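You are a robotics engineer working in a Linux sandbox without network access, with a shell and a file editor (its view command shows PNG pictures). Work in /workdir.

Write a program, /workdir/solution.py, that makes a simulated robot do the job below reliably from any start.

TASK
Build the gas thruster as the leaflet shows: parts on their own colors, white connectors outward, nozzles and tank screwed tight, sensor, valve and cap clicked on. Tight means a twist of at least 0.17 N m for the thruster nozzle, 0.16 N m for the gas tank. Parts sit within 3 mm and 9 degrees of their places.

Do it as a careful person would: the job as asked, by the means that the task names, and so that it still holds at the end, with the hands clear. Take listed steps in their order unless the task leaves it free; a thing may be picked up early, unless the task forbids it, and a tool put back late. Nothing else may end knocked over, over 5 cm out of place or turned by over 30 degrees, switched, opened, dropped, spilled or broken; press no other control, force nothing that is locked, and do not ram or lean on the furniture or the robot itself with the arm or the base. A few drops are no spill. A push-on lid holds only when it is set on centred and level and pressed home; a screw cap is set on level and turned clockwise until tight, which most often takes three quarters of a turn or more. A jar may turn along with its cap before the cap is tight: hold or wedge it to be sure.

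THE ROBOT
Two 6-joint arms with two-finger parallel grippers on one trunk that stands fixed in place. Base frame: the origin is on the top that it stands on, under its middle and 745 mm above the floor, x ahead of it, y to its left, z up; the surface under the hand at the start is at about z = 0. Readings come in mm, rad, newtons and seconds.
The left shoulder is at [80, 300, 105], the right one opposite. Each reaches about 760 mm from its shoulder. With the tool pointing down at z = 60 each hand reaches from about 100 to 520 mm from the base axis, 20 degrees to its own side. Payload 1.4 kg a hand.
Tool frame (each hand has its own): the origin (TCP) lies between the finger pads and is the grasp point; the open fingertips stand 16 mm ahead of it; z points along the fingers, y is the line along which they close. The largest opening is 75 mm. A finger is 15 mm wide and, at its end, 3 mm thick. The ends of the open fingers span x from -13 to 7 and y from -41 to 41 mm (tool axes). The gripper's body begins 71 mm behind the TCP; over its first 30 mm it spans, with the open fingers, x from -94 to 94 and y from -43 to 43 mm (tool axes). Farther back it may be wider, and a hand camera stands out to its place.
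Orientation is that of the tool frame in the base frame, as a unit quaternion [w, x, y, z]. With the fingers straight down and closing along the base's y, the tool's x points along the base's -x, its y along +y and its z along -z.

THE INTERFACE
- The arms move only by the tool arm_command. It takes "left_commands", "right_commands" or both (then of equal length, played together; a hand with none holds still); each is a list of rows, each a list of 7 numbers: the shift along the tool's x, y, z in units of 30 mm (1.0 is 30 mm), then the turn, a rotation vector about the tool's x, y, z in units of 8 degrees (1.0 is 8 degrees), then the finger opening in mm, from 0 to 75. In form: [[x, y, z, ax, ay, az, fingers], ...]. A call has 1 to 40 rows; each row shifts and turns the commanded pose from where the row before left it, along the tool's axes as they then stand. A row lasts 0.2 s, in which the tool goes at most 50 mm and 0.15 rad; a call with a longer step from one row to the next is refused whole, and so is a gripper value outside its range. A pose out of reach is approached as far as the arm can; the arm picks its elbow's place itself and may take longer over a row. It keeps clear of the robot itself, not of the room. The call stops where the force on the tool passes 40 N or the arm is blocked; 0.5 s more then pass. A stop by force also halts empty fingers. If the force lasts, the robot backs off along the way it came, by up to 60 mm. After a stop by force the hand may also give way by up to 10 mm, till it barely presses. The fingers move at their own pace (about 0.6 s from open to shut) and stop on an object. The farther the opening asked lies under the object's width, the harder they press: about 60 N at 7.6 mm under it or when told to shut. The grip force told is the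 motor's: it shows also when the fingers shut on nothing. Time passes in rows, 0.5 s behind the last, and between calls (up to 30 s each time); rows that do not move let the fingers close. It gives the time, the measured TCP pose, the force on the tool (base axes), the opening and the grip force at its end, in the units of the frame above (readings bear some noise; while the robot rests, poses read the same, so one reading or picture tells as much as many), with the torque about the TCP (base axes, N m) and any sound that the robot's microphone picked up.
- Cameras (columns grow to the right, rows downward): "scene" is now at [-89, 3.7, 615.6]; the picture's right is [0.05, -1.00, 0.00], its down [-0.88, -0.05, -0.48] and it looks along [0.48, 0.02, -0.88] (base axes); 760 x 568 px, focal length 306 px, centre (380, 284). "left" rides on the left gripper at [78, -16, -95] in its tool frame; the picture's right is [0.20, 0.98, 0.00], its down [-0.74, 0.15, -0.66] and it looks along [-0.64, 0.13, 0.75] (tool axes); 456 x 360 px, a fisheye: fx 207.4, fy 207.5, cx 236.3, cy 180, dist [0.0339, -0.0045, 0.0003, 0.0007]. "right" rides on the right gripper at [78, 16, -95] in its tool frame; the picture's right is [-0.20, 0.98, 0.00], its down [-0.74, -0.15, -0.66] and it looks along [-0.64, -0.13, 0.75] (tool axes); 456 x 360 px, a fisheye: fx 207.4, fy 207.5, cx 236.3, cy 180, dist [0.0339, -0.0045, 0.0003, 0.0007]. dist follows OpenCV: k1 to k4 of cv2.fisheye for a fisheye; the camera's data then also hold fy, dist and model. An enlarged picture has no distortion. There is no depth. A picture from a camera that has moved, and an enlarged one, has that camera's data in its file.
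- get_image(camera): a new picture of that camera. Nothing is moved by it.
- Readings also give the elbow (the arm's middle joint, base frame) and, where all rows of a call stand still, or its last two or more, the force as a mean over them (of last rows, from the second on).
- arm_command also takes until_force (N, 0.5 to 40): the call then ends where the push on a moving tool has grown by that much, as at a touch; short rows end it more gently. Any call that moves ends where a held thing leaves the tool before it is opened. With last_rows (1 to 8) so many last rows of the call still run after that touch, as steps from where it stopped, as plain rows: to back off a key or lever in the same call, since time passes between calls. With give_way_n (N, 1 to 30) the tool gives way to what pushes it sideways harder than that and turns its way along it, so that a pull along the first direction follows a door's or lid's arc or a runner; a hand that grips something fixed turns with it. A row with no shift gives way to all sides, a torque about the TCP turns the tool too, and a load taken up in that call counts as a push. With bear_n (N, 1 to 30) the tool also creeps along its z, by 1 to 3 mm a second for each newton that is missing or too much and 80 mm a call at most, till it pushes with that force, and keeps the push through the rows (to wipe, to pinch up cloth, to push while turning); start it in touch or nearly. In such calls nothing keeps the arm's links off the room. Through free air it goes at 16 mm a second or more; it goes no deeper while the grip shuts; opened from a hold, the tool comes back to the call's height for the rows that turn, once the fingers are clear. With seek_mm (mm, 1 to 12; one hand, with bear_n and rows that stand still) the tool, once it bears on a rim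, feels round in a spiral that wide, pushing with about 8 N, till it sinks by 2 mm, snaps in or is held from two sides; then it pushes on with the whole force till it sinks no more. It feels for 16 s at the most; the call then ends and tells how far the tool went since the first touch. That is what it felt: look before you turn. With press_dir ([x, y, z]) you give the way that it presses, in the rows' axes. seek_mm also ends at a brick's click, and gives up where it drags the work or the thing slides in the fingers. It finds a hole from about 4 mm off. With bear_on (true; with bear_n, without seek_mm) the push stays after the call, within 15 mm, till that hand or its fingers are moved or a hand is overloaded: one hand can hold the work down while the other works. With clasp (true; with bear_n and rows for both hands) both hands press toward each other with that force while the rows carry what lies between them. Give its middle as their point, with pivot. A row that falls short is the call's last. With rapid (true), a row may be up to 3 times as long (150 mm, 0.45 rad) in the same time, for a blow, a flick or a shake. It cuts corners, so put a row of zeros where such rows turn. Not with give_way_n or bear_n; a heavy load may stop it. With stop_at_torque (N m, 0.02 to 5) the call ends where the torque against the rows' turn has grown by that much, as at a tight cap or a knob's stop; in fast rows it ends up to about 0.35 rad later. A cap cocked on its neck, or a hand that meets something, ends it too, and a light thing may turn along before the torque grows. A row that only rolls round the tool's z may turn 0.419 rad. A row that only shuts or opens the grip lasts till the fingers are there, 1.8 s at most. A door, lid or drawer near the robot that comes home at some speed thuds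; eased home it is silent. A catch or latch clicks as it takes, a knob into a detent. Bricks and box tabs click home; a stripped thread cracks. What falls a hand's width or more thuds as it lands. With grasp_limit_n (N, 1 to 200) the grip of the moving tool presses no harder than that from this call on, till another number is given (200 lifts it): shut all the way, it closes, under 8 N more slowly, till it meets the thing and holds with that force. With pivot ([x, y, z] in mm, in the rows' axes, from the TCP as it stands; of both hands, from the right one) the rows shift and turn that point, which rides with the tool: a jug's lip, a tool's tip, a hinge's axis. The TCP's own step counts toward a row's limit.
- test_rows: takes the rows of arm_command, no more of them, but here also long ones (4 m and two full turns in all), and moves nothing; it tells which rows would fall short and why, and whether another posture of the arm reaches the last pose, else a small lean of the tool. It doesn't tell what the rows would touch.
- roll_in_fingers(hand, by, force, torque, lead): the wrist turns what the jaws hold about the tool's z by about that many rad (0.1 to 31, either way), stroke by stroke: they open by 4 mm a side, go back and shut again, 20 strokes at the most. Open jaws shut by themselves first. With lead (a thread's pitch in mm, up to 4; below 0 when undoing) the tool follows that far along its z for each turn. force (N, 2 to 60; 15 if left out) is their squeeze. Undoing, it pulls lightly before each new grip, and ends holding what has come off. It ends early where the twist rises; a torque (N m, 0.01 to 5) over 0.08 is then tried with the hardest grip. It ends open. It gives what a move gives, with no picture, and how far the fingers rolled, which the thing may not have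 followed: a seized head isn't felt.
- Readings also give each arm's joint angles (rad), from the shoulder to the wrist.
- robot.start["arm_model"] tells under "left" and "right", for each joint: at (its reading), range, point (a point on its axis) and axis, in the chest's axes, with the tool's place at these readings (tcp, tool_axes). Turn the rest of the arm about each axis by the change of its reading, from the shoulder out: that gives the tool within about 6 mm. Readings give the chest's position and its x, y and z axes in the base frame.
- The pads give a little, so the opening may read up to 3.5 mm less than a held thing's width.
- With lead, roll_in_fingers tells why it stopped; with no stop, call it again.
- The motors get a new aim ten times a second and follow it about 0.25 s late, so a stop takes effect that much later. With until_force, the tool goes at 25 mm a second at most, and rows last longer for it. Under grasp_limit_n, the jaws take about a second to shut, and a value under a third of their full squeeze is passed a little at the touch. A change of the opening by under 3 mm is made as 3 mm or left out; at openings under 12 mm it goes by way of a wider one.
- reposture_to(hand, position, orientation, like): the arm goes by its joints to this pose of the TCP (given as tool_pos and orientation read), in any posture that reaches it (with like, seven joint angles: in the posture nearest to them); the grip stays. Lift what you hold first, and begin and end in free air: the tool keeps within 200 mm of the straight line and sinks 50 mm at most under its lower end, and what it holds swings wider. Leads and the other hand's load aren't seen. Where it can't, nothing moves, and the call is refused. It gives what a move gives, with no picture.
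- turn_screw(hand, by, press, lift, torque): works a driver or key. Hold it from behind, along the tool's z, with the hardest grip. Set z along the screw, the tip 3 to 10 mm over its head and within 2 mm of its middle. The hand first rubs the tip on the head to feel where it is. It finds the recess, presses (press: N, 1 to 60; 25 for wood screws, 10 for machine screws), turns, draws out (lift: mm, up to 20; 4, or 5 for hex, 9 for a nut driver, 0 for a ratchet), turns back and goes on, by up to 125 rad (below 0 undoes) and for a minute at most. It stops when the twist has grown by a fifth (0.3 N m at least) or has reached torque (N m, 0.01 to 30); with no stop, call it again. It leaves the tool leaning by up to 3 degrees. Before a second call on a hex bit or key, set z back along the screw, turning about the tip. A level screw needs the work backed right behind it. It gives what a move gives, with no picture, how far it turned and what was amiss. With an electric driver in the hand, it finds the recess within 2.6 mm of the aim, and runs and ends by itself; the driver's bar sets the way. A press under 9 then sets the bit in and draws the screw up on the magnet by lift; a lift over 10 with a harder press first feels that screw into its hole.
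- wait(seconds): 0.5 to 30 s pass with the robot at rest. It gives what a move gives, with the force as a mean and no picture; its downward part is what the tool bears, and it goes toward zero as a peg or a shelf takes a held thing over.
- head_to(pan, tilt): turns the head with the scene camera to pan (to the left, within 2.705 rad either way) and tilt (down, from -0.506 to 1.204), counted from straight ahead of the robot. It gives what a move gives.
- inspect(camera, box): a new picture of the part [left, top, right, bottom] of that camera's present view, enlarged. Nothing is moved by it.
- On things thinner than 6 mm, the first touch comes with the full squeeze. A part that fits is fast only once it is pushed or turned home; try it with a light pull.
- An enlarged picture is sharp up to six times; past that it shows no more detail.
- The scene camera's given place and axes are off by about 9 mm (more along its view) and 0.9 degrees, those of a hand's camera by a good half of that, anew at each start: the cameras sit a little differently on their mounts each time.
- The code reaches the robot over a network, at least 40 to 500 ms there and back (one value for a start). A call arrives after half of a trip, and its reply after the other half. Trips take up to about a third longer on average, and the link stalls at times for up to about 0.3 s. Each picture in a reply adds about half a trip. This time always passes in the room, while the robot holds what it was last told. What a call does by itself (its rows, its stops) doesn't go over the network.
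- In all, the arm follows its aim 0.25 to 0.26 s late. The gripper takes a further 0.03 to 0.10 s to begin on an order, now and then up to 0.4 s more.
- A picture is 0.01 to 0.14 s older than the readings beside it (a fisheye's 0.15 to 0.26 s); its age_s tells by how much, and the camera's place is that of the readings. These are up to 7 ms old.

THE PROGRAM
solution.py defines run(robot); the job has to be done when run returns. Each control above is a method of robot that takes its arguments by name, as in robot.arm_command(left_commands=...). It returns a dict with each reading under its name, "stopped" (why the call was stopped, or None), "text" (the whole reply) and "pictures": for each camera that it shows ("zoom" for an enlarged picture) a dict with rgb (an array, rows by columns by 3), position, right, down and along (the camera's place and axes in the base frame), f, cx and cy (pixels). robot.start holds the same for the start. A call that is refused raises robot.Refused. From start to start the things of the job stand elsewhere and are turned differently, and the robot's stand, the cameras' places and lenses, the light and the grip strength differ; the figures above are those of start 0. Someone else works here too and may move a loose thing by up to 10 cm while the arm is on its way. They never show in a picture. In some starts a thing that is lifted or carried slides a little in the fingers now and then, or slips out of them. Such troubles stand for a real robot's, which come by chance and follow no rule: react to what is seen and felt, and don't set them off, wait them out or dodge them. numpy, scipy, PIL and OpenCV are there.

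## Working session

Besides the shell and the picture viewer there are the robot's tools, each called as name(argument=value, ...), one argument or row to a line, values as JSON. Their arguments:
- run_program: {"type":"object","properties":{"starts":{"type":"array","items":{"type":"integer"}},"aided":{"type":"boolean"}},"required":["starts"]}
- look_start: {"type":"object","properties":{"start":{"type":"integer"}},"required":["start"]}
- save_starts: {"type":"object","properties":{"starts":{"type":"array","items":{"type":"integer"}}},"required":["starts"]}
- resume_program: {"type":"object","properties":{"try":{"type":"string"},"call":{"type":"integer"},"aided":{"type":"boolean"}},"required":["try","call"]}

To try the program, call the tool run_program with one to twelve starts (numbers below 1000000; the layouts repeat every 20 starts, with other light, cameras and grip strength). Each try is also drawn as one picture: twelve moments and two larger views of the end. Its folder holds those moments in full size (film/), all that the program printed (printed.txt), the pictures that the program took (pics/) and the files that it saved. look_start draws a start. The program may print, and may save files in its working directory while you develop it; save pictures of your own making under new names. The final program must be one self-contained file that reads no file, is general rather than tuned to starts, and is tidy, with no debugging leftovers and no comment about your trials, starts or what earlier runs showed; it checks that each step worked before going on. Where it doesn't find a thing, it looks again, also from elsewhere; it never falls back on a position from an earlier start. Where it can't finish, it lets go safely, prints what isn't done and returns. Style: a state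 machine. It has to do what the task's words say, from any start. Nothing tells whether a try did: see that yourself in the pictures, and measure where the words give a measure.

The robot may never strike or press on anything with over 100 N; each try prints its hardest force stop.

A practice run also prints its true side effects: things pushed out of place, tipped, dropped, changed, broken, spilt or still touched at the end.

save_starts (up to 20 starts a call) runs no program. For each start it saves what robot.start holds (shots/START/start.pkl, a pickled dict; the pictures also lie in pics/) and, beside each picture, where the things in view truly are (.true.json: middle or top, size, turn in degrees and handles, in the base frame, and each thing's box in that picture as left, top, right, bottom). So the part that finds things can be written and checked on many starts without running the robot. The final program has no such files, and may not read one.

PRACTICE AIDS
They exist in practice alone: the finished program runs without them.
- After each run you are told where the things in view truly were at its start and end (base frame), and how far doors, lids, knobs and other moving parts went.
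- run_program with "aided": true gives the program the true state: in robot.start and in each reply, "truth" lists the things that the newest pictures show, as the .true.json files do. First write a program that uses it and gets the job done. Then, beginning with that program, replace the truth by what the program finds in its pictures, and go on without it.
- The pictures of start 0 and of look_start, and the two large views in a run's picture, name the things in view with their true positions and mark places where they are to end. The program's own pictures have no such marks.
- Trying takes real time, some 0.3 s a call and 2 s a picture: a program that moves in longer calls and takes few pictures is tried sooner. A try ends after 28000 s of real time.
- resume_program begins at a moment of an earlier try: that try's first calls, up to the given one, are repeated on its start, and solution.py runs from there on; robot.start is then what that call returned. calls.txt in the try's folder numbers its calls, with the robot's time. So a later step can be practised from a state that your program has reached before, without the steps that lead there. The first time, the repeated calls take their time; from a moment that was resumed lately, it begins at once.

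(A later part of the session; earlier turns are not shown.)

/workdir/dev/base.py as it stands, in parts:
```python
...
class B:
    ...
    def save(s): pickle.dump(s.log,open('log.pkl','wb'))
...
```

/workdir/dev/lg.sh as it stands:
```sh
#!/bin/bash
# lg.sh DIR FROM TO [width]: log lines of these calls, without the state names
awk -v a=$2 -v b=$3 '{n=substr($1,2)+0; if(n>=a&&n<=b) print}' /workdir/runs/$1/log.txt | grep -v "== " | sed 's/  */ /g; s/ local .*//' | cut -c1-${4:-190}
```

```bash
cd /workdir; cat src/60_world.py src/65_sighting.py src/90_job.py
```

```text
# ---------------------------------------------------------------- the world

CELLS = grid(np.arange(-150, 900, 15), np.arange(-960, 961, 15), [0.0])  # of the table
OWN_PLACES = [(1, 0.3), (1, 0.5), (1, 0.75), (2, 0), (2, 0.25), (2, 0.5), (2, 0.75)]  # joint, share of its link
OWN_RADII = np.array([62, 63, 45, 42, 42, 46, 40, 35, 25])  # round the arm's stand and those places
BODY = np.array([-44, 0, -115, 1])  # a point of the tool that the robot keeps off the arm's stand
PALM = np.array([[-38, 0, -54, 1], [17, 0, -76, 1]])  # and those that it keeps off its trunk
TRUNK = np.array([-45, 0, 107])


class Thing:
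    """The manifold, the leaflet or a part. A loose one has its x, y and yaw in the belief."""

    def __init__(self, world, kind, frame, deviation=40.0, merit=1.0):
        self.world, self.kind, self.merit = world, kind, merit
        self.put(frame, deviation)

    def put(self, frame, deviation):
        self.seat = None  # its pose on the manifold, once it sits there
        self.screwed = 0.0  # how far it has been turned down its thread
        level = frame[:3, 0] if abs(frame[2, 0]) < 0.7 else np.cross(frame[:3, 1], UP)
        place = [frame[0, 3], frame[1, 3], math.atan2(level[1], level[0])]
        self.rest = inverse(self.placed(place, np.eye(4))) @ frame
        self.world.rig.belief.reset(self, place, self.deviation(deviation))

    @property
    def turns(self):
        """Whether it looks different when it is turned on the spot."""
        return not self.kind.round or (self.seat is None and abs(self.rest[2, 2]) < 0.7)

    def deviation(self, distance):
        return [distance, distance, distance / 40 if self.turns else 1e-6]

    def loosen(self, distance):
        self.world.rig.belief.loosen(self, self.deviation(distance))

    @property
    def doubt(self):
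        """How far from where it is believed to be it is looked for."""
        return float(np.clip(6 + 2.5 * self.world.rig.belief.deviation(self)[:2].max(), 12, 30))

    def placed(self, place, rest):
        return upright(place[0], place[1], 0, place[2]) @ rest

    @property
    def holder(self):
        return next((arm for arm in self.world.rig.arms if arm.load is self), None)

    @property
    def frame(self):
        if self.holder:
            return self.holder.tool @ self.holder.grip
        if self.seat is not None:
            return self.world.manifold.frame @ self.seat
        return self.placed(self.world.rig.belief[self], self.rest)

    @property
    def centre(self):
        return carry(self.frame, (0, 0, min(self.kind.height, 30 + self.kind.height / 4) / 2))


class World:
    """What is known of the things on the table."""

    def __init__(self, rig):
        self.rig, self.manifold, self.leaflet, self.parts = rig, None, None, []
        self.fixtures = [column(48, 0, 40, (-90, 0)), column(30, 0, 700, (-90, 0))]  # the head's pole
        self.bare = np.zeros(len(CELLS), bool)  # the cells in which nothing was seen
        self.seen = []  # points where parts have stood
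        self.tumbled = set()  # kinds of which a part may have fallen over
        self.misses = []  # points where a part was not when the hand came for it
        self.snags = []  # poses of the tool with which something went wrong

    @property
    def things(self):
        return [thing for thing in (self.manifold, self.leaflet) if thing] + self.parts

    @property
    def loose_parts(self):
        return [part for part in self.parts if part.seat is None]

    def lacking(self, merit=0.0):
        """The kinds of which not all parts are known, with at least this merit."""
        return {kind for kind, count in KIT.items()
                if sum(part.kind is kind and part.merit > merit for part in self.parts) < count}

    def forget(self, part):
        """Strike out a part that is not where it was; it may have fallen over."""
        self.misses.append(part.centre)
        self.tumbled.add(part.kind)
        self.parts.remove(part)

    def snag_cost(self, tool):
        """What speaks against a pose of the tool: that much the same has gone wrong before."""
        count = sum(np.all(np.abs(difference(tool, snag)) < spread(12, 12)) for snag in self.snags)
        return 6 * count if count < 3 else np.inf

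    def covers(self, points, margin):
        """Which points lie over the stretch of table between the arms and the kit, or within margin."""
        corners = [arm.chain.foot for arm in self.rig.arms] + self.seen + [thing.centre for thing in self.things]
        planes = ConvexHull(np.array(corners)[:, :2]).equations
        return (points[:, :2] @ planes[:, :2].T + planes[:, 2]).max(1) < margin

    def assembly(self):
        """The manifold with all that sits on it."""
        return Group([(MANIFOLD.shape, np.eye(4))]
                     + [(part.kind.shape, part.seat) for part in self.parts if part.seat is not None])

    def blockers(self, camera, point=None, size=0.0, ignoring=()):
        """What may hide something of that size at a point from a camera; with no point, anything."""
        eye, found = camera.view[:3, 3], []
        for thing in self.things:
            off = thing.centre - eye
            if point is not None:
                off = off - (point - eye) * np.clip(off @ (point - eye) / np.sum((point - eye) ** 2), 0, 1)
            if thing not in ignoring and (point is None or np.linalg.norm(off) < 0.8 * (size + thing.kind.size) + 15):
                found.append((thing.kind.shape, thing.frame))
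        for arm in self.rig.arms:
            found += arm.blockers() if arm is camera else [(Shape([Balls(limb_balls(arm))]), np.eye(4))]
        return found

    def blockers_of(self, camera, thing):
        together = [part for part in self.parts if part.seat is not None] if thing is self.manifold else []
        return self.blockers(camera, thing.centre, thing.kind.size, [thing, *together])

    def bulks(self, ignoring=()):
        return self.fixtures + [bulk.at(thing.frame) for thing in self.things for bulk in thing.kind.bulks
                                if thing not in ignoring and not thing.holder]

    def obstacles(self, arm, ignoring=()):
        bulks = self.bulks(ignoring)
        for other in self.rig.arms:
            if other is not arm:
                bulks += [column(r + 30, z - r - 30, z + r + 30, (x, y)) for x, y, z, r in limb_balls(other) if r > 17]
                bulks.append(column(80, 0, 150, other.chain.foot[:2]))
        return bulks

    def observe(self, picture, thing, found):
        """Take a sighting into the belief; gives the thing's pose as that picture has it."""
        seen = inverse(picture.frame) @ found.frame
        lever = np.eye(6)
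        lever[:3, 3:] = -np.cross(np.eye(3), found.frame[:3, 3] - picture.eye)
        noise = np.linalg.inv(found.information + np.diag(spread(1e-4, 1)))
        noise += lever @ np.diag(spread(0.5, 0.12) ** 2) @ lever.T
        if thing is not self.manifold:
            sight = np.concatenate([found.frame[:3, 3] - picture.eye, np.zeros(3)])
            noise += np.outer(sight, sight) * 0.012 ** 2 + np.diag(spread(0.2, 2.5) ** 2)

        def residual(errors, place):
            return difference(picture.locate(errors) @ seen, thing.placed(place, thing.rest))

        if not self.rig.belief.update([picture.camera, thing], residual, noise):
            thing.loosen(40)
            if not self.rig.belief.update([picture.camera, thing], residual, noise, gate=45):
                return None
        picture.frame = picture.locate(picture.camera.errors)
        return picture.frame @ seen


def load_balls(arm):
    """Balls over what the hand holds, in the tool's frame."""
    if arm.load is None:
        return None
    balls = part_balls(arm.load.kind)
    return np.hstack([carry(arm.grip, balls[:, :3]), balls[:, 3:]])


def link_balls(points):
    """For each posture's joint points, balls (x, y, z, radius) that fill an arm from shoulder to wrist."""
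    shoulder, elbow, wrist, knuckle = np.moveaxis(points[:, 1:5], 1, 0)
    side, along = unit(np.cross(elbow - shoulder, wrist - elbow)), unit(wrist - elbow)
    crook = elbow + 14 * along + 58 * np.cross(along, side)
    motor = knuckle + 50 * np.cross(unit(knuckle - wrist), side)
    centres = [*np.linspace(shoulder, elbow, 7)[1:], *np.linspace(crook, wrist, 7), knuckle, motor]
    radii = [36, 36, 36, 36, 40, 46, 46, 42, 38, 36, 36, 36, 42, 42, 38]
    return np.dstack([np.stack(centres, 1), np.tile(radii, (len(points), 1))])


def tool_balls(arm, tools, opening, load=None):
    """For each pose of the tool, balls that fill the hand and a load's balls."""
    local = hand_balls(opening, arm.mount)
    local = local if load is None else np.vstack([load, local])
    centres = local[:, :3] @ tools[:, :3, :3].transpose(0, 2, 1) + tools[:, None, :3, 3]
    return np.dstack([centres, np.tile(local[:, 3], (len(tools), 1))])


def limb_balls(arm):
    """Balls that fill an arm as it stands, from its foot to its fingers."""
    tools, points = arm.forward(arm.joints[None])
    stand = np.column_stack([np.linspace(arm.chain.foot + 30 * UP, points[0, 1], 3), (38, 36, 32)])
    return np.vstack([stand, link_balls(points)[0], tool_balls(arm, tools, arm.reading("finger_gap"))[0]])


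def own_gaps(arm, tools, points, hand):
    """For each posture, how far the hand's balls are from the room that the robot keeps round itself."""
    stand = np.broadcast_to(arm.chain.foot + [[0, 0, 35], [0, 0, 105]], (len(tools), 2, 3))
    links = [points[:, joint] * (1 - part) + points[:, joint + 1] * part for joint, part in OWN_PLACES]
    own, hand = np.concatenate([stand, np.stack(links, 1)], 1), hand[:, hand[0, :, 3] > 5]
    apart = np.linalg.norm(hand[:, :, None, :3] - own[:, None], axis=-1) - hand[..., 3:] - OWN_RADII
    body = (tools @ BODY)[:, :3] - arm.chain.foot
    palm = (tools @ PALM.T)[:, :3].transpose(0, 2, 1) - TRUNK
    palm[..., 2] = np.maximum(palm[..., 2], 0)
    return np.min([apart.min((1, 2)), np.linalg.norm(palm, axis=-1).min(1) - 126,
                   corner_distance(np.hypot(body[:, 0], body[:, 1]) - 148, body[:, 2] - 270)], 0)


def gaps(arm, joints, opening, obstacles, load=None, horizon=30.0):
    """For each posture, the gaps to the table, to the arm itself and to each obstacle."""
    tools, points = arm.forward(joints)
    hand = tool_balls(arm, tools, opening, load)
    balls = np.concatenate([link_balls(points), hand], 1)
    centres, radii = balls[..., :3], balls[0, :, 3]
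    result = np.full((len(joints), 2 + len(obstacles)), horizon)
    result[:, 0] = (centres[..., 2] - np.where(radii > 2, radii, 0)).min(1)
    result[:, 1] = own_gaps(arm, tools, points, hand)
    middles = (centres.min(0) + centres.max(0)) / 2
    reaches = np.linalg.norm(centres - middles, axis=-1).max(0) + radii + horizon
    for index, bulk in enumerate(obstacles):
        near = bulk.distance(middles) < reaches
        if near.any():
            result[:, 2 + index] = (bulk.distance(centres[:, near]) - radii[near]).min(1)
    return np.minimum(result, horizon)


# ---------------------------------------------------------------- sighting known things

WINDOWS = (14, 10, 7, 5, 3, 3)  # pixels within which edges are sought, round by round


def sight(world, picture, thing, radius, tilt=1.0):
    """Fit a thing within radius of where it is believed to be; None if it isn't there."""
    shape = world.assembly() if thing is world.manifold else thing.kind.shape
    blockers, frame, best = world.blockers_of(picture.camera, thing), thing.frame, None
    for turn in (0, 0.06, -0.06, 0.15, -0.15, 0.28, -0.28) if thing.turns else (0,):
        start, _ = search(picture, shape, nudged(frame, np.array([0, 0, 0, 0, 0, turn])), radius, blockers, 3.0)
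        deviation = spread((radius, radius, 1 + 3 * tilt), (tilt, tilt, 5 if thing.turns else 0.01))
        found = fit(picture, shape, start, deviation, blockers, WINDOWS)
        best = found if best is None or found.count > best.count else best
        if best.support > 0.72:
            break
    if thing is not world.manifold and best.support > 0.35:
        change, best = tell_apart(picture, thing.kind, best, blockers, thing.kind in world.tumbled, bias=5)
        if change is not None:
            thing.put(frame @ change, 10.0)
    return best if best.support > 0.5 and best.count >= 25 else None


def tell_apart(picture, kind, found, blockers, tumbled, bias=0.0):
    """Try the other ways to lie that look much the same; gives the change to the best one, and its fit."""
    if not tumbled:
        turns = [] if kind.round else [rotation((0, 0, quarter * math.pi / 2)) for quarter in (1, 2, 3)]
    elif kind.round:
        turns = [] if kind in (FILTER, TANK, COLLAR) else [rotation((math.pi, 0, 0))]
    else:
        turns = Rotation.create_group("O").as_matrix()

    def rate(one):
        return one.evidence * math.sqrt(painted(picture, kind, one.frame, blockers) + 0.01)

    middle, best = pose(kind.height / 2 * UP), (rate(found) + bias, None, found)
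    for change in (middle @ pose(matrix=turn) @ inverse(middle) for turn in turns):
        if kind.round or (found.frame @ change)[2, 0] > -0.7:
            other = fit(picture, kind.shape, found.frame @ change, spread(2, 1), blockers, WINDOWS[2:])
            best = max(best, (rate(other), change, other), key=lambda one: one[0])
    return best[1:]


def patch_in_view(picture, kind, frame, blockers=()):
    """The points of a part's tinted surface that a picture should show."""
    points = carry(frame, kind.patch)
    hidden = [shape.hides(place, picture.eye, points, -1.0) for shape, place in [(kind.shape, frame), *blockers]]
    return points[~np.any(hidden, 0)]


def painted(picture, kind, frame, blockers):
    """The share of a part's tinted surface that has its tint in a picture."""
    pixels = picture.project(patch_in_view(picture, kind, frame, blockers))
    return picture.sample(pixels, np.float32(picture.mask(kind.tint))).mean() if len(pixels) else 0.0


def check(world, arm, thing, radius=None, tilt=0.5):
    """Look at a thing with a hand's camera; gives its pose as seen from there."""
    radius = radius or thing.doubt
    picture = arm.look(thing.centre, min(0.75 * thing.kind.size, 105) + radius)
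    found = sight(world, picture, thing, radius, tilt)
    frame = found and world.observe(picture, thing, found)
    if frame is None:
        raise Lost(thing)
    return frame


def check_load(world, arm):
    """Measure how the load sits in the fingers, unless most of it is hidden; false if it sits badly."""
    part, tool = arm.load, arm.tool
    picture = arm.look(part.centre, 0.7 * part.kind.size + 5)
    picture.frame = arm.true_mount(arm.errors)
    blockers = [(shape, inverse(tool) @ frame) for shape, frame in world.blockers_of(arm, part)]
    centre = pose((0, 0, part.kind.height / 2))
    shape, prior = Group([(part.kind.shape, inverse(centre))]), arm.grip @ centre
    if len(picture.trace(shape, prior, blockers)[0]) < 24:
        return True
    deviation, best, rating = spread((1.5, 0.7, 2), (1, 4, 1.5)), None, -np.inf
    for aside, slide, pitch in itertools.product((0, -3, 3), (0, 1.5, 3, 5, 8), (0, -0.07, 0.07)):
        if aside and best.support > 0.65:
            break
        start = nudged(prior, np.array([*(aside, 0, 0) - slide * tool[2, :3], 0, pitch, 0]))
        found = fit(picture, shape, start, deviation, blockers, WINDOWS[1:], prior)
        value = found.support - 0.02 * np.linalg.norm(difference(found.frame, prior) / deviation)
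        best, rating = (found, value) if value > rating else (best, rating)
    if best.support < 0.45:
        return False
    arm.grip = best.frame @ inverse(centre)
    return True


def check_seat(world, arm, part, seat):
    """Measure how a part sits on its seat; gives its pose on the manifold, or None if it isn't seen there."""
    world.manifold.loosen(4)
    manifold = check(world, arm, world.manifold)
    picture = arm.look(part.centre, 0.75 * part.kind.size + 6)
    home, blockers = manifold @ seat.home, world.blockers_of(arm, part)
    deviation = spread((0.6, 0.6, 4), (2, 2, 5 if part.turns else 0.01))
    fits = [fit(picture, part.kind.shape, shifted(home, height * UP), deviation, blockers, WINDOWS)
            for height in {0, 2, 4, 6, 9, round(part.seat[2, 3] - seat.home[2, 3]), seat.guide}]
    found = max(fits, key=lambda one: one.support * min(one.count, 60))
    return inverse(manifold) @ found.frame if found.support > 0.45 and found.count >= 20 else None


# ---------------------------------------------------------------- the job

PATIENCE = 16  # troubles in a row after which the job is given up
SEARCHES = 4  # for the same missing part
SURE = 0.58  # the merit from which a part counts as found beyond doubt


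class Job:
    """The state machine. Each state is a method that does one thing and returns the next state."""

    def __init__(self, robot):
        self.world = World(Rig(robot))
        self.steps = leaflet_steps()  # the seats that are still to be done
        self.leg = None
        self.begun = None  # a part that is on its seat but not yet found to be home, with that seat
        self.fastened = False  # whether that part has been clicked on or tightened
        self.manifold_lost, self.searches = True, 0
        self.trouble, self.troubles = None, 0

    def run(self):
        state = self.find_kit
        while state:
            try:
                state = state()
            except (Trouble, ValueError, IndexError) as trouble:  # the last two: nothing was left to choose from
                print(f"Trouble: {trouble}.")
                self.trouble, self.troubles = trouble, self.troubles + 1
                state = self.recover if self.troubles < PATIENCE else self.give_up

    @property
    def arm(self):
        return self.leg.take.arm

    def find_kit(self):
        """Find the leaflet, which stands in the arms' way, and the manifold."""
        world = self.world
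        for camera in vantages(world, thorough=True):
            if camera is world.rig.head and (world.leaflet or find_leaflet(world)) and find_manifold(world):
                self.manifold_lost = False
                return self.take_stock if world.parts else self.search
        raise Trouble("the manifold is not found" if world.leaflet else "the leaflet is not found")

    def search(self):
        """Look over the table for the parts that are lacking, more thoroughly each time."""
        world, thorough, first = self.world, self.searches > 0, not self.world.parts
        self.searches += 1
        focus = world.misses[-1] if world.misses else world.manifold.centre
        unseen = within_range(world, CELLS)
        if thorough:
            world.tumbled |= world.lacking(SURE)
            world.misses.clear()
        for camera in vantages(world, thorough):
            if thorough:
                examine(world, camera.look(world.manifold.centre, 120))
            for _ in sweep(world, camera, unseen.copy() if thorough else unseen, focus):
                if not first and not world.lacking(SURE):
                    break
            if not world.lacking(SURE):
                break
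        return self.take_stock

    def take_stock(self):
        """Get the hands clear and turn to what is needed next."""
        world = self.world
        for arm in world.rig.arms:
            park(world, arm)
        if self.manifold_lost:
            return self.find_kit
        if self.leg and self.arm.load:
            return self.put_back
        self.leg = None
        if not self.steps:
            return self.finish
        return self.search if world.lacking() and self.searches < 2 else self.choose

    def choose(self):
        world = self.world
        seats = [seat for seat in self.steps[0] if any(part.kind is seat.kind for part in world.loose_parts)]
        if not seats and not self.begun:
            return self.search_with_hands if self.searches < SEARCHES else self.give_up
        self.leg = plan_regrip(world, *self.begun) if self.begun else plan_leg(world, seats)
        return self.fetch if self.arm.calibrated else self.learn_arm

    def learn_arm(self):
        calibrate(self.world, self.arm)
        return self.take_stock

    def search_with_hands(self):
        for arm in self.world.rig.arms:
            if not arm.calibrated and np.linalg.norm(self.world.manifold.centre - arm.chain.foot) < 600:
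                calibrate(self.world, arm)
                park(self.world, arm)
        return self.search

    def fetch(self):
        leg, arm = self.leg, self.arm
        reach_for(self.world, leg.part, leg.take)
        if isinstance(leg.take.grasp, Touch):
            return self.draw_clear
        close_on(arm, leg.part, leg.take.grasp)
        leg.part.merit, leg.snaps = 1.0, self.world.rig.snaps
        if self.begun:
            return self.lift_off if comes_off(arm) else self.fasten
        lift(self.world, arm, leg.take.way)
        if not check_load(self.world, arm):
            set_down(self.world, leg.take)
            raise Trouble(f"the {leg.part.kind.name} did not sit well in the fingers")
        return self.carry if leg.leave.seat else self.set_aside

    def draw_clear(self):
        """Draw a part that cannot be gripped where it lies to a better place, and have it found anew."""
        leg = self.leg
        drag(self.arm, (leg.leave.place - leg.take.place)[:3, 3], leg.take.way)
        leg.part.put(leg.leave.place, 20.0)
        raise Lost(leg.part, "had to be drawn over the table")

    def set_aside(self):
        self.leg.adopt(self.leg.leave)
        set_down(self.world, self.leg.leave)
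        return self.take_stock

    def carry(self):
        seat = self.leg.leave.seat
        self.leg.adopt(self.leg.leave)
        travel(self.world, self.arm, shifted(seated_tool(self.arm, self.world.manifold.frame, seat), seat.entry * UP))
        return self.insert

    def insert(self):
        seat, part = self.leg.leave.seat, self.leg.part
        self.leg.tries, self.leg.snaps = self.leg.tries + 1, self.world.rig.snaps
        enter(self.world, self.arm, seat)
        part.seat, part.screwed = shifted(seat.home, seat.loose * UP), 0.0
        self.begun, self.fastened = (part, seat), False
        return self.fasten

    def fasten(self):
        part, seat = self.begun
        if seat.pitch:
            screw(self.arm, self.leg.leave)
        elif seat.loose:
            click(self.arm, self.leg.snaps)
        part.seat, self.fastened = seat.home, True
        let_go(self.arm, self.leg.leave.opening)
        self.arm.slide(shifted(self.arm.tool, self.leg.leave.way), rest=2)
        return self.verify

    def verify(self):
        """See whether the part is home, from further viewpoints if it doesn't seem so."""
        (part, seat), sightings = self.begun, 0
        for _ in seat_views(self.world, self.arm):
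            seen = check_seat(self.world, self.arm, part, seat)
            if seen is None:
                continue
            part.seat, sightings, off = seen, sightings + 1, difference(seen, seat.home)
            if self.fastened and np.linalg.norm(off[:3]) < 2.2 and np.linalg.norm(off[3:]) < math.radians(7):
                return self.tick_off
            if not self.fastened:
                return self.take_stock
            if sightings == 2:
                break
        self.fastened = False
        if sightings:
            raise Trouble(f"the {part.kind.name} is not home")
        self.begun = None
        raise Lost(part, "is not on its seat")

    def tick_off(self):
        self.steps[0].remove(self.begun[1])
        self.steps = [step for step in self.steps if step]
        self.begun, self.troubles = None, 0
        return self.take_stock

    def lift_off(self):
        """Take the load up from its seat, to try anew."""
        seat, part = self.leg.leave.seat, self.leg.part
        part.seat, self.begun = None, None
        height = foot_offset(self.arm, seated_tool(self.arm, self.world.manifold.frame, seat))[2]
        self.arm.slide(shifted(self.arm.tool, max(seat.entry - height, 0) * UP), 4.0, rest=2)
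        self.world.manifold.loosen(4)
        if self.manifold_lost:
            return self.take_stock
        return self.insert if self.leg.tries < 3 else self.put_back

    def put_back(self):
        """Choose where to set the load down on the table, to take it anew."""
        self.world.snags.append(self.leg.leave.tool)
        self.leg.tries, self.leg.leave = 0, plan_stop(self.world, self.leg)
        return self.set_aside

    def recover(self):
        """After a trouble: strike out what is no longer known, see what the hand holds, and get it clear."""
        world, leg, lost = self.world, self.leg, getattr(self.trouble, "thing", None)
        self.manifold_lost |= lost is world.manifold or isinstance(self.trouble, Blocked)
        if lost in world.parts and not self.begun:
            world.forget(lost)
            self.searches = 0
        if leg is None:
            return self.take_stock
        arm = self.arm
        arm.take_aim()
        if lost is leg.part:
            arm.load = None
        if arm.load and self.begun and not comes_off(arm):
            let_go(arm, leg.leave.opening)
        if arm.load and (leg.tries or self.begun):
            return self.lift_off
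        if not arm.load:
            world.snags.append(leg.leave.tool if self.begun else leg.take.tool)
            arm.set_fingers(min(max(leg.take.opening, arm.reading("finger_gap") + 6), 75))
        withdraw(arm)
        return self.verify if self.begun and not self.manifold_lost else self.take_stock

    def finish(self):
        print("The thruster is built.")

    def give_up(self):
        """Let go safely, get the hands clear and tell what is left."""
        for arm in self.world.rig.arms:
            if arm.load and not self.begun:
                with contextlib.suppress(Trouble):
                    self.put_back()
                    self.set_aside()
            with contextlib.suppress(Trouble):
                let_go(arm, max(arm.opening, min(arm.reading("finger_gap") + 12, 75)))
                withdraw(arm)
                park(self.world, arm)
        print("Not done:", ", ".join(seat.kind.name for step in self.steps for seat in step))


def run(robot):
    Job(robot).run()
```

```bash
cd /workdir; ls runs/034_start129 | head -30; cat runs/034_start129/printed.txt | head -40; grep -n "coil" runs/034_start129/log.txt | cut -c1-200 | head -120
```

```text
calls.txt
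film
film.png
log.txt
o_0001.jpg
o_0003.jpg
o_0032.jpg
o_0035.jpg
o_0038.jpg
o_0041.jpg
o_0044.jpg
o_0047.jpg
o_0050.jpg
o_0053.jpg
o_0058.jpg
o_0065.jpg
o_0067.jpg
o_0068.jpg
o_0084.jpg
o_0085.jpg
o_0089.jpg
o_0104.jpg
o_0106.jpg
o_0107.jpg
o_0120.jpg
o_0121.jpg
o_0125.jpg
o_0133.jpg
o_0135.jpg
o_0136.jpg
The thruster is built.
5:[4 0s]   found scene blue coil(230,-138) m0.95 green coil(311,-263) m0.94 valve(254,-202) m0.61
6:[5 0s]   found scene cap(563,-147) m0.89 green coil(485,-404) m0.88 collar(525,-329) m0.80 nozzle(592,-200) m0.74 tank(721,-238) m0.71 nozzle(643,-269) m0.70
8:[8 0s]   found scene blue coil(71,-104) m0.93 nozzle(113,-63) m0.84 filter(144,-95) m0.68
13:[29 30s] plan_leg 1.1s blue coil r tilt0 lev20 spin180 at[ 230. -139.] c1.2 -> r tilt0 lev20 spin180 at[ 309. -135.] c2.3 SEAT
25:[55 78s] plan_leg 1.0s blue coil r tilt0 lev20 spin180 at[ 222. -144.] c1.2 -> r tilt0 lev20 spin180 at[ 301. -141.] c2.3 SEAT
27:[58 84s] check r blue coil s0.93 n118 moved [-2.02 -0.97 -0.1 ] local [-0.16  0.05 -0.37 -0.6  -0.06 -0.03]
29:[65 93s] check_load blue coil  s0.68 n70 gap 23.5 change [ 0.56 -0.12 -0.28 -0.11  1.05  0.21]
32:[67 100s] check_load blue coil  s0.70 n72 gap 23.5 change [-0.13 -0.17  0.16  0.5  -0.27  0.47]
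46:[86 134s] plan_leg 0.6s green coil r tilt0 lev20 spin0 at[ 473. -411.] c1.6 -> r tilt0 lev20 spin0 at[ 392. -225.] c2.4 SEAT
48:[89 139s] check r green coil s0.80 n124 moved [-0.64 -0.78  0.16] local [ 0.28  0.03 -0.78 -0.11 -0.08  0.2 ]
51:[104 156s] check_load green coil  s0.71 n72 gap 23.5 change [-1.26  1.47  1.27 -4.69 -0.97  0.49]
54:[106 161s] check_load green coil  s0.70 n70 gap 23.5 change [-0.12 -0.01  0.75 -0.78  1.27 -1.1 ]
64:[122 183s] plan_leg 0.6s green coil r tilt0 lev20 spin180 at[ 301. -270.] c1.2 -> r tilt0 lev20 spin180 at[ 451. -158.] c3.1 SEAT
66:[125 187s] check r green coil s0.73 n94 moved [-0.61  1.24  0.08] local [ 0.25 -0.06 -0.8   0.04  0.24  0.08]
68:[133 197s] check_load green coil  s0.64 n66 gap 23.5 change [ 0.86 -0.02  0.06  0.15 -0.5  -0.18]
71:[135 204s] check_load green coil  s0.61 n64 gap 23.3 change [-0.08 -0.16  1.13  0.01 -0.43  0.62]
85:[154 241s] plan_leg 0.3s blue coil r tilt0 lev20 spin180 at[  62. -108.] c1.9 -> r tilt0 lev20 spin180 at[360. -76.] c2.4 SEAT
87:[157 246s] check r blue coil s0.92 n118 moved [-1.01  0.09 -0.13] local [ 0.02  0.34 -0.81 -0.3   0.23 -0.11]
89:[165 256s] check_load blue coil  s0.68 n71 gap 23.3 change [ 0.21 -0.15  0.19 -0.17  0.56  0.02]
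92:[167 262s] check_load blue coil  s0.69 n71 gap 23.3 change [ 0.21  0.04 -0.04  0.22  0.35 -0.  ]
```

```bash
cd /workdir; dev/lg.sh 034_start129 84 175 220; cat dev/trace.py
```

```text
[84 130s] check r manifold s0.90 n376 moved [-0.32 -0.51 -0.03]
[85 130s] check_seat s0.81 n86 [-0.44 -0.21 -0.4 -0.46 1.42 -0.05]
[86 134s] plan_leg 0.6s green coil r tilt0 lev20 spin0 at[ 473. -411.] c1.6 -> r tilt0 lev20 spin0 at[ 392. -225.] c2.4 SEAT
[89 139s] check r green coil s0.80 n124 moved [-0.64 -0.78 0.16]
[100 152s] unsettled [ 0.81 -0.81 2.34 -0.45 -0.44 -0.05] lead [ -7.15 4.48 -16.93 1.91 2.7 -0.17] q [-0.2 0.79 1.1 1.19 1.54 -0.67] F [-1.3 0. 4.3] Tz 0.03 time_s: 151.5 left_tool_pos: [166.9, 375.8, 196.0] left_orienta
[101 153s] close_on gap 23.5 grip vs plan [1.14 0. 4.18]
[104 156s] check_load green coil s0.71 n72 gap 23.5 change [-1.26 1.47 1.27 -4.69 -0.97 0.49]
[106 161s] check_load green coil s0.70 n70 gap 23.5 change [-0.12 -0.01 0.75 -0.78 1.27 -1.1 ]
[107 161s] check r manifold s0.93 n409 moved [0.08 1.04 0.11]
[116 174s] sink to -7.0 () {'first': 8} calls 4 foot [0.07 0.42 1.14] lead [-1.63 0.66 -3.1 ] F [ 1. -0.8 0.1] Tz 0.01
[120 178s] check r manifold s0.85 n439 moved [ 0.35 -0.32 0.02]
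[121 178s] check_seat s0.81 n78 [ 0.4 -0.36 -1.74 0.76 0.97 0.88]
[122 183s] plan_leg 0.6s green coil r tilt0 lev20 spin180 at[ 301. -270.] c1.2 -> r tilt0 lev20 spin180 at[ 451. -158.] c3.1 SEAT
[125 187s] check r green coil s0.73 n94 moved [-0.61 1.24 0.08]
[130 194s] close_on gap 23.5 grip vs plan [-0.26 0. -0.93]
[133 197s] check_load green coil s0.64 n66 gap 23.5 change [ 0.86 -0.02 0.06 0.15 -0.5 -0.18]
[135 204s] check_load green coil s0.61 n64 gap 23.3 change [-0.08 -0.16 1.13 0.01 -0.43 0.62]
[136 204s] check r manifold s0.81 n328 moved [ 0. -0.96 -0.22]
[143 214s] sink to -7.0 () {'first': 8} calls 2 foot [ 1.18 0.47 24.1 ] lead [ 0.02 -0.95 -6.02] F [2.7 1.4 3.7] Tz -0.03
[144 220s] wiggle 7.0 foot [ 1.54 0.25 18.43] lead [-1.57 -0.52 2.71]
[146 223s] sink to -7.0 () {} calls 2 foot [-0.07 -0.6 3.37] lead [-1.78 -0.03 -4.15] F [0. 0.2 0.7] Tz -0.03
[147 229s] wiggle 7.0 foot [0.45 1.01 0.94] lead [-0.5 -1.17 -0.57]
[148 230s] sink to -7.0 () {} calls 1 foot [ 0.22 -1.02 -0.13] lead [-0.76 -0.1 -6.86] F [3.2 2.4 4.4] Tz 0.0
[152 235s] check r manifold s0.83 n414 moved [ 0.41 0.56 -0.01]
[153 235s] check_seat s0.84 n98 [ 0.04 0.54 -0.94 0.37 -0.57 -0.11]
[154 241s] plan_leg 0.3s blue coil r tilt0 lev20 spin180 at[ 62. -108.] c1.9 -> r tilt0 lev20 spin180 at[360. -76.] c2.4 SEAT
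[157 246s] check r blue coil s0.92 n118 moved [-1.01 0.09 -0.13]
[162 253s] close_on gap 23.3 grip vs plan [-0.21 0. -0.19]
[165 256s] check_load blue coil s0.68 n71 gap 23.3 change [ 0.21 -0.15 0.19 -0.17 0.56 0.02]
[167 262s] check_load blue coil s0.69 n71 gap 23.3 change [ 0.21 0.04 -0.04 0.22 0.35 -0. ]
[168 262s] check r manifold s0.76 n248 moved [-0.57 0.22 0.06]
[175 273s] sink to -7.0 () {'first': 8} calls 4 foot [-0.39 0.19 -0.47] lead [-0.95 -0.17 -3.56] F [-1. -0.6 2.1] Tz -0.02

# ======== dev tracing
import pickle, json, time as _time
np.set_printoptions(precision=2,suppress=True,linewidth=170)
_LOG=open('log.txt','w'); _N=[0]; _RIG=[None]; _DEPTH=[0]; _QUIET=[0]
def say(*a):
    r=_RIG[0]; print('[%d %.0fs]'%(_N[0],r.readings['time_s'] if r else 0)+' '*_DEPTH[0],*a,file=_LOG,flush=True)
_call=Rig.call
def _traced(self,name,**k):
    _RIG[0]=self; _N[0]+=1
    r=_call(self,name,**k)
    if 'truth' in r:
        self.truth=r['truth']
        if r.get('pictures'): json.dump(r['truth'],open('t_%04d.json'%_N[0],'w'))
    extra={a:b for a,b in r.items() if not a.startswith(('left','right','chest','head','stopped in')) and 'of its own' not in a and a not in('pictures','truth','text','time_s','stopped')}
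    extra.pop('taken',0); extra.pop('stops so far',0)
    if r.get('stopped') or extra:
        say('   *',name,{a:b for a,b in k.items() if not a.endswith('commands')},str(r.get('stopped'))[:150],extra)
    self.last=r
    return r
Rig.call=_traced
def _overlay(pic,shape,frame,blockers,tag):
    im=np.clip(pic.rgb,0,255).astype(np.uint8).copy()
    P,N,C,u,st=pic.trace(shape,frame,blockers)
    if len(u):
        off,s=find_edges(pic,u,unit(st),C,3)
        for a,o,k in zip(u,off,s): cv2.circle(im,tuple(np.int32(a)),1,(255,0,255) if abs(o)<1.2 and k>.015 else (0,255,255),-1)
    cv2.putText(im,tag,(3,14),0,.5,(255,255,0),1)
    cv2.imwrite('o_%04d.jpg'%_N[0],im[...,::-1])
_fit=fit
def fit(pics,shape,frame,dev,blockers=(),*a,**k):
    f=_fit(pics,shape,frame,dev,blockers,*a,**k)
    if getattr(fit,'n',-1)!=_N[0] or f.support*min(f.count,60)>fit.last.support*min(fit.last.count,60):
        if not _QUIET[0]: _overlay(pics,shape,f.frame,blockers,'%d s%.2f n%d'%(_N[0],f.support,f.count))
        fit.last=f; fit.n=_N[0]
    return f
def tw(t): return np.r_[t[:3],np.degrees(t[3:])]
def _sn(): return 's%.2f n%d'%(fit.last.support,fit.last.count) if hasattr(fit,'last') else ''
def _wrap(name,after=None,before=None):
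    f=globals()[name]
    def g(*a,**k):
        b=before(*a,**k) if before else None
        _DEPTH[0]+=1
        try: r=f(*a,**k)
        except Trouble as e: _DEPTH[0]-=1; say(name,'FAILED:',e,_sn() if 'check' in name else ''); raise
        _DEPTH[0]-=1
        if after: say(name,*after(r,b,*a,**k))
        return r
    globals()[name]=g
def hs(h): return f'{h.arm.name[0]} TOUCH {(h.tool@pose((0,0,16)))[:3,3]} z{h.tool[:3,2]} y{h.tool[:3,1]} at{h.place[:2,3].round()}' if isinstance(h.grasp,Touch) else f'{h.arm.name[0]} tilt{h.grasp.tilt} lev{h.grasp.level} spin{h.grasp.spin}'+(' across' if h.grasp.across else '')+(' slant' if h.grasp.slant else '')+(' tips' if h.grasp.depth!=PADS else '')+(f' stroke{np.degrees(h.stroke):.0f}' if h.stroke else '')+f' at{h.place[:2,3].round()} c{h.cost:.1f}'
def _FT(arm): return 'F',np.array(arm.reading('wrist_force')),'Tz',arm.reading('wrist_torque')[2]
_wrap('check',lambda r,b,world,arm,thing,*a,**k:(arm.name[0],thing.kind.name,_sn(),'moved',tw(difference(thing.frame,b))[[0,1,5]],'local',tw(difference(r,thing.frame))),lambda world,arm,thing,*a,**k:thing.frame)
_wrap('check_load',lambda r,b,world,arm:(arm.load.kind.name,'' if r else 'FAILED',_sn(),'gap',arm.reading('finger_gap'),'change',tw(difference(arm.grip,b))),lambda world,arm:arm.grip)
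_wrap('check_seat',lambda r,b,*a:(_sn(),r is not None and tw(difference(r,a[3].home))))
_wrap('close_on',lambda r,b,arm,part,grasp:('gap',arm.reading('finger_gap'),'grip vs plan',tw(difference(arm.grip,inverse(grasp.frame)))[:3]))
_wrap('sink',lambda r,b,arm,target,bottom,*a,**k:('to',bottom,a,k,'calls',_N[0]-b,'foot',foot_offset(arm,target),'lead',arm.lead[:3],*_FT(arm)),lambda *a,**k:_N[0])
_wrap('wiggle',lambda r,b,arm,target,reach:(reach,'foot',foot_offset(arm,target),'lead',arm.lead[:3]))
_wrap('comes_off',lambda r,b,arm:(r,(arm.tool-b)[:3,3]),lambda arm:arm.tool)
_wrap('click',lambda r,b,arm,n:('calls',_N[0]-b),lambda arm,n:_N[0])
_adv=Stroke.advance
def _advance(self,step,**k):
    b=self.arm.tool; s=self.swept; r=_adv(self,step,**k)
    say('  turn %.0f/%.0f total %.0f'%(np.degrees(self.swept-s),np.degrees(step),np.degrees(self.part.screwed)),'moved',(self.arm.tool-b)[:3,3],'lag %.1f'%np.degrees(self.arm.lead[5]),*_FT(self.arm)); return r
Stroke.advance=_advance
for _n in ('plan_leg','plan_regrip'): _wrap(_n,lambda r,b,*a:('%.1fs'%(_time.process_time()-b),r.part.kind.name,hs(r.take),'->',hs(r.leave),'SEAT' if r.leave.seat else 'STOP'),lambda *a:_time.process_time())
_ease=Arm.ease_to
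def _ease_to(self,aim,rest=0):
    b=self.tool; r=_ease(self,aim,rest)
    if rest: say('  ease moved',tw(difference(self.tool,b)),'lead',self.lead[:3],*_FT(self))
    return r
Arm.ease_to=_ease_to
_take_aim=Arm.take_aim
def _take_aim_(self):
    b=self.tool; _take_aim(self); d=tw(difference(self.tool,b))
    if np.abs(d[:3]).max()>2.5: say('  take_aim moved',d,*_FT(self))
Arm.take_aim=_take_aim_
def _state(n):
    f=getattr(Job,n)
    def g(self):
        say('==',n.upper())
        try: return f(self)
        except Exception as e:
            import traceback; say('TROUBLE',e,'' if isinstance(e,Trouble) else 'BUG '+traceback.format_exc()); raise
    g.__name__=n; setattr(Job,n,g)
for _n,_f in list(vars(Job).items()):
    if callable(_f) and _n not in('run','__init__') and _f.__code__.co_argcount==1 and _f.__code__.co_name==_n: _state(_n)

_examine=examine
def examine(world,picture):
    before=list(world.parts); _QUIET[0]=1; _examine(world,picture); _QUIET[0]=0
    new=[p for p in world.parts if p not in before]
    if new:
        say('  found',picture.camera.name,*['%s(%.0f,%.0f)%s m%.2f'%(p.kind.name,*p.centre[:2],'' if p.frame[2,2]>.7 else ' UPSIDE' if p.frame[2,2]<-.7 else ' LYING',p.merit) for p in new],*['-'+p.kind.name for p in before if p not in world.parts])
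_wrap('find_manifold',lambda r,b,world:(r,_sn(),r and (world.manifold.centre,np.degrees(yaw_of(world.manifold.frame)).round())))
_wrap('find_leaflet',lambda r,b,world:(r,))
_apart=tell_apart
def tell_apart(picture,kind,found,*a,**k):
    q=_QUIET[0]; _QUIET[0]=1; r=_apart(picture,kind,found,*a,**k); _QUIET[0]=q
    if r[0] is not None and not q: say('  lookalike',tw(difference(r[0],np.eye(4)))[3:],'e%.0f -> %.0f'%(found.evidence,r[1].evidence))
    return r
_settle=Arm.settle
def _settle_(self,target,*a,**k):
    _settle(self,target,*a,**k)
    if self.distance(target)>2.5: say('  unsettled',tw(difference(self.tool,target)),'lead',tw(self.lead),'q',self.joints,*_FT(self),self.rig.last['text'][:200].replace('\n',' '))
Arm.settle=_settle_
_plan_path=plan_path
def plan_path(world,arm,goal):
    path=_plan_path(world,arm,goal); plan_path.last=path
    return path
_go=go
def go(world,arm,posture):
    b=arm.joints; known=arm.aim_known
    try: _go(world,arm,posture)
    finally:
        e=difference(arm.tool,arm.forward(posture)[0])
        if np.linalg.norm(e[:3])>7 and arm.tool[2,3]<170:
            say('  go off',tw(e),'dq',arm.joints-posture,'known',known,'rows',len(plan_path.last),*_FT(arm))
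            if np.linalg.norm(e[:3])>15:
                for q in [b,*plan_path.last]: say('     ',arm.forward(q)[0][:3,3].round(),q)
```

View /workdir/runs/034_start129/film.png

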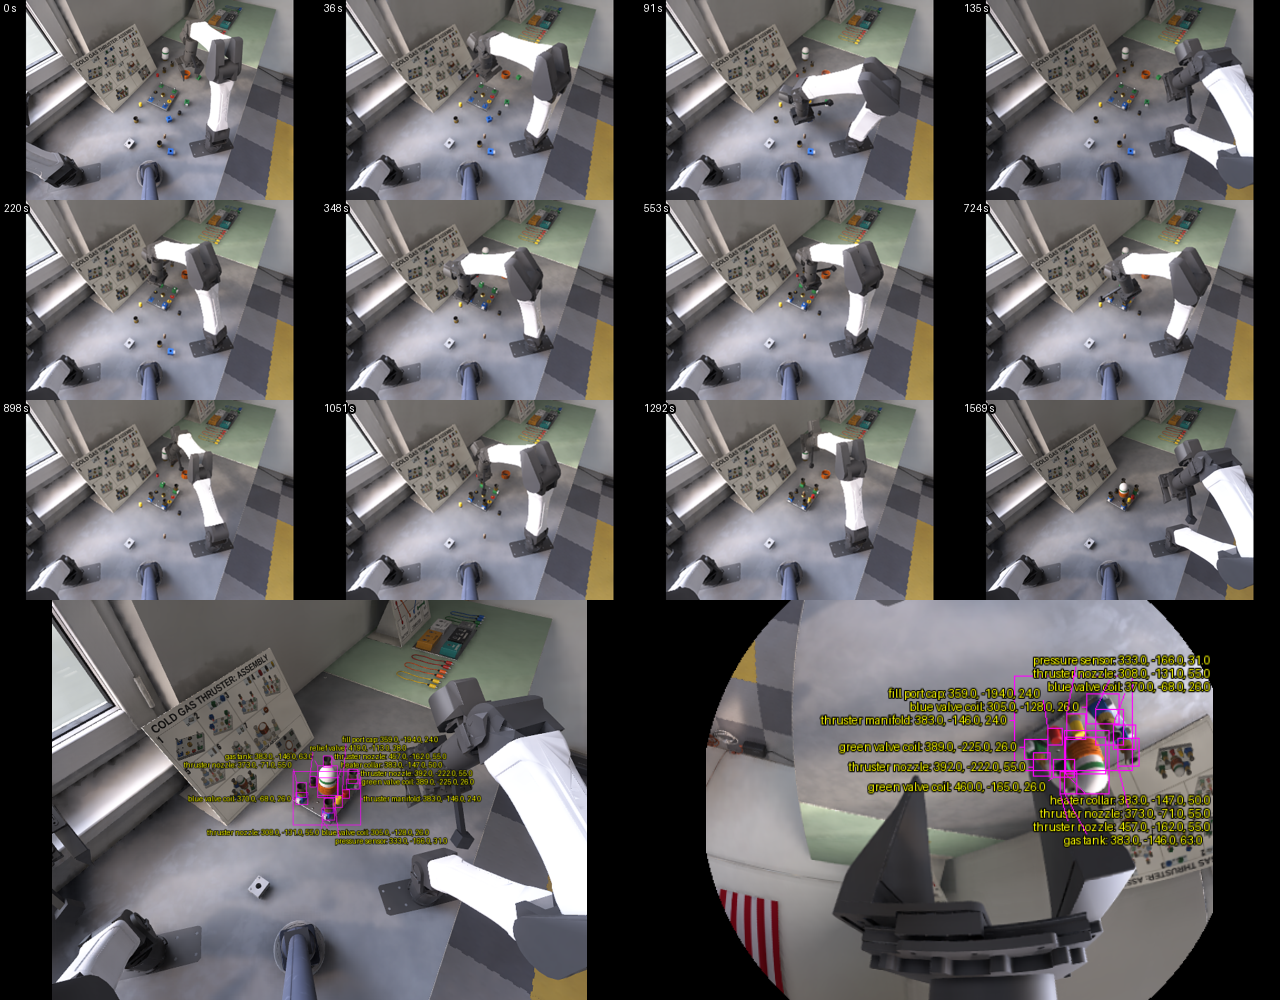

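```bash
cd /workdir; cat dev/mont.py; ls runs/034_start129/pics | head -30; ls runs/034_start129/pics | wc -l; python3 - <<'E'
from PIL import Image
d='runs/034_start129/'
ims=[Image.open(d+'o_%04d.jpg'%n) for n in (89,104,106,121,125,153)]
print([i.size for i in ims])
W=Image.new('RGB',(1350,900))
for k,i in enumerate(ims): W.paste(i.resize((450,450)),(k%3*450,k//3*450))
W.save('/tmp/m.png')
E
```

```text
import sys,glob
from PIL import Image, ImageDraw
def mont(fs,out,cols=4,size=456):
    rows=(len(fs)+cols-1)//cols
    W=Image.new('RGB',(size*cols,size*rows))
    for k,f in enumerate(fs):
        im=Image.open(f).convert('RGB'); s=size/max(im.size); im=im.resize((int(im.width*s),int(im.height*s)),Image.LANCZOS)
        ImageDraw.Draw(im).text((3,3),'/'.join(f.split('/')[-1:]),fill=(255,0,255))
        W.paste(im,((k%cols)*size,(k//cols)*size))
    W.save(out)
if __name__=='__main__':
    mont(sys.argv[3:],'/workdir/pics/a.png',int(sys.argv[1]),int(sys.argv[2]))
000_left.json
000_left.png
000_right.json
000_right.png
000_scene.json
000_scene.png
001_scene.json
001_scene.png
002_scene.json
002_scene.png
003_zoom.json
003_zoom.png
004_zoom.json
004_zoom.png
005_zoom.json
005_zoom.png
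006_zoom.json
006_zoom.png
007_zoom.json
007_zoom.png
008_zoom.json
008_zoom.png
009_zoom.json
009_zoom.png
011_zoom.json
011_zoom.png
012_zoom.json
012_zoom.png
013_zoom.json
013_zoom.png
250
[(456, 456), (456, 456), (456, 456), (456, 456), (456, 456), (456, 456)]
```

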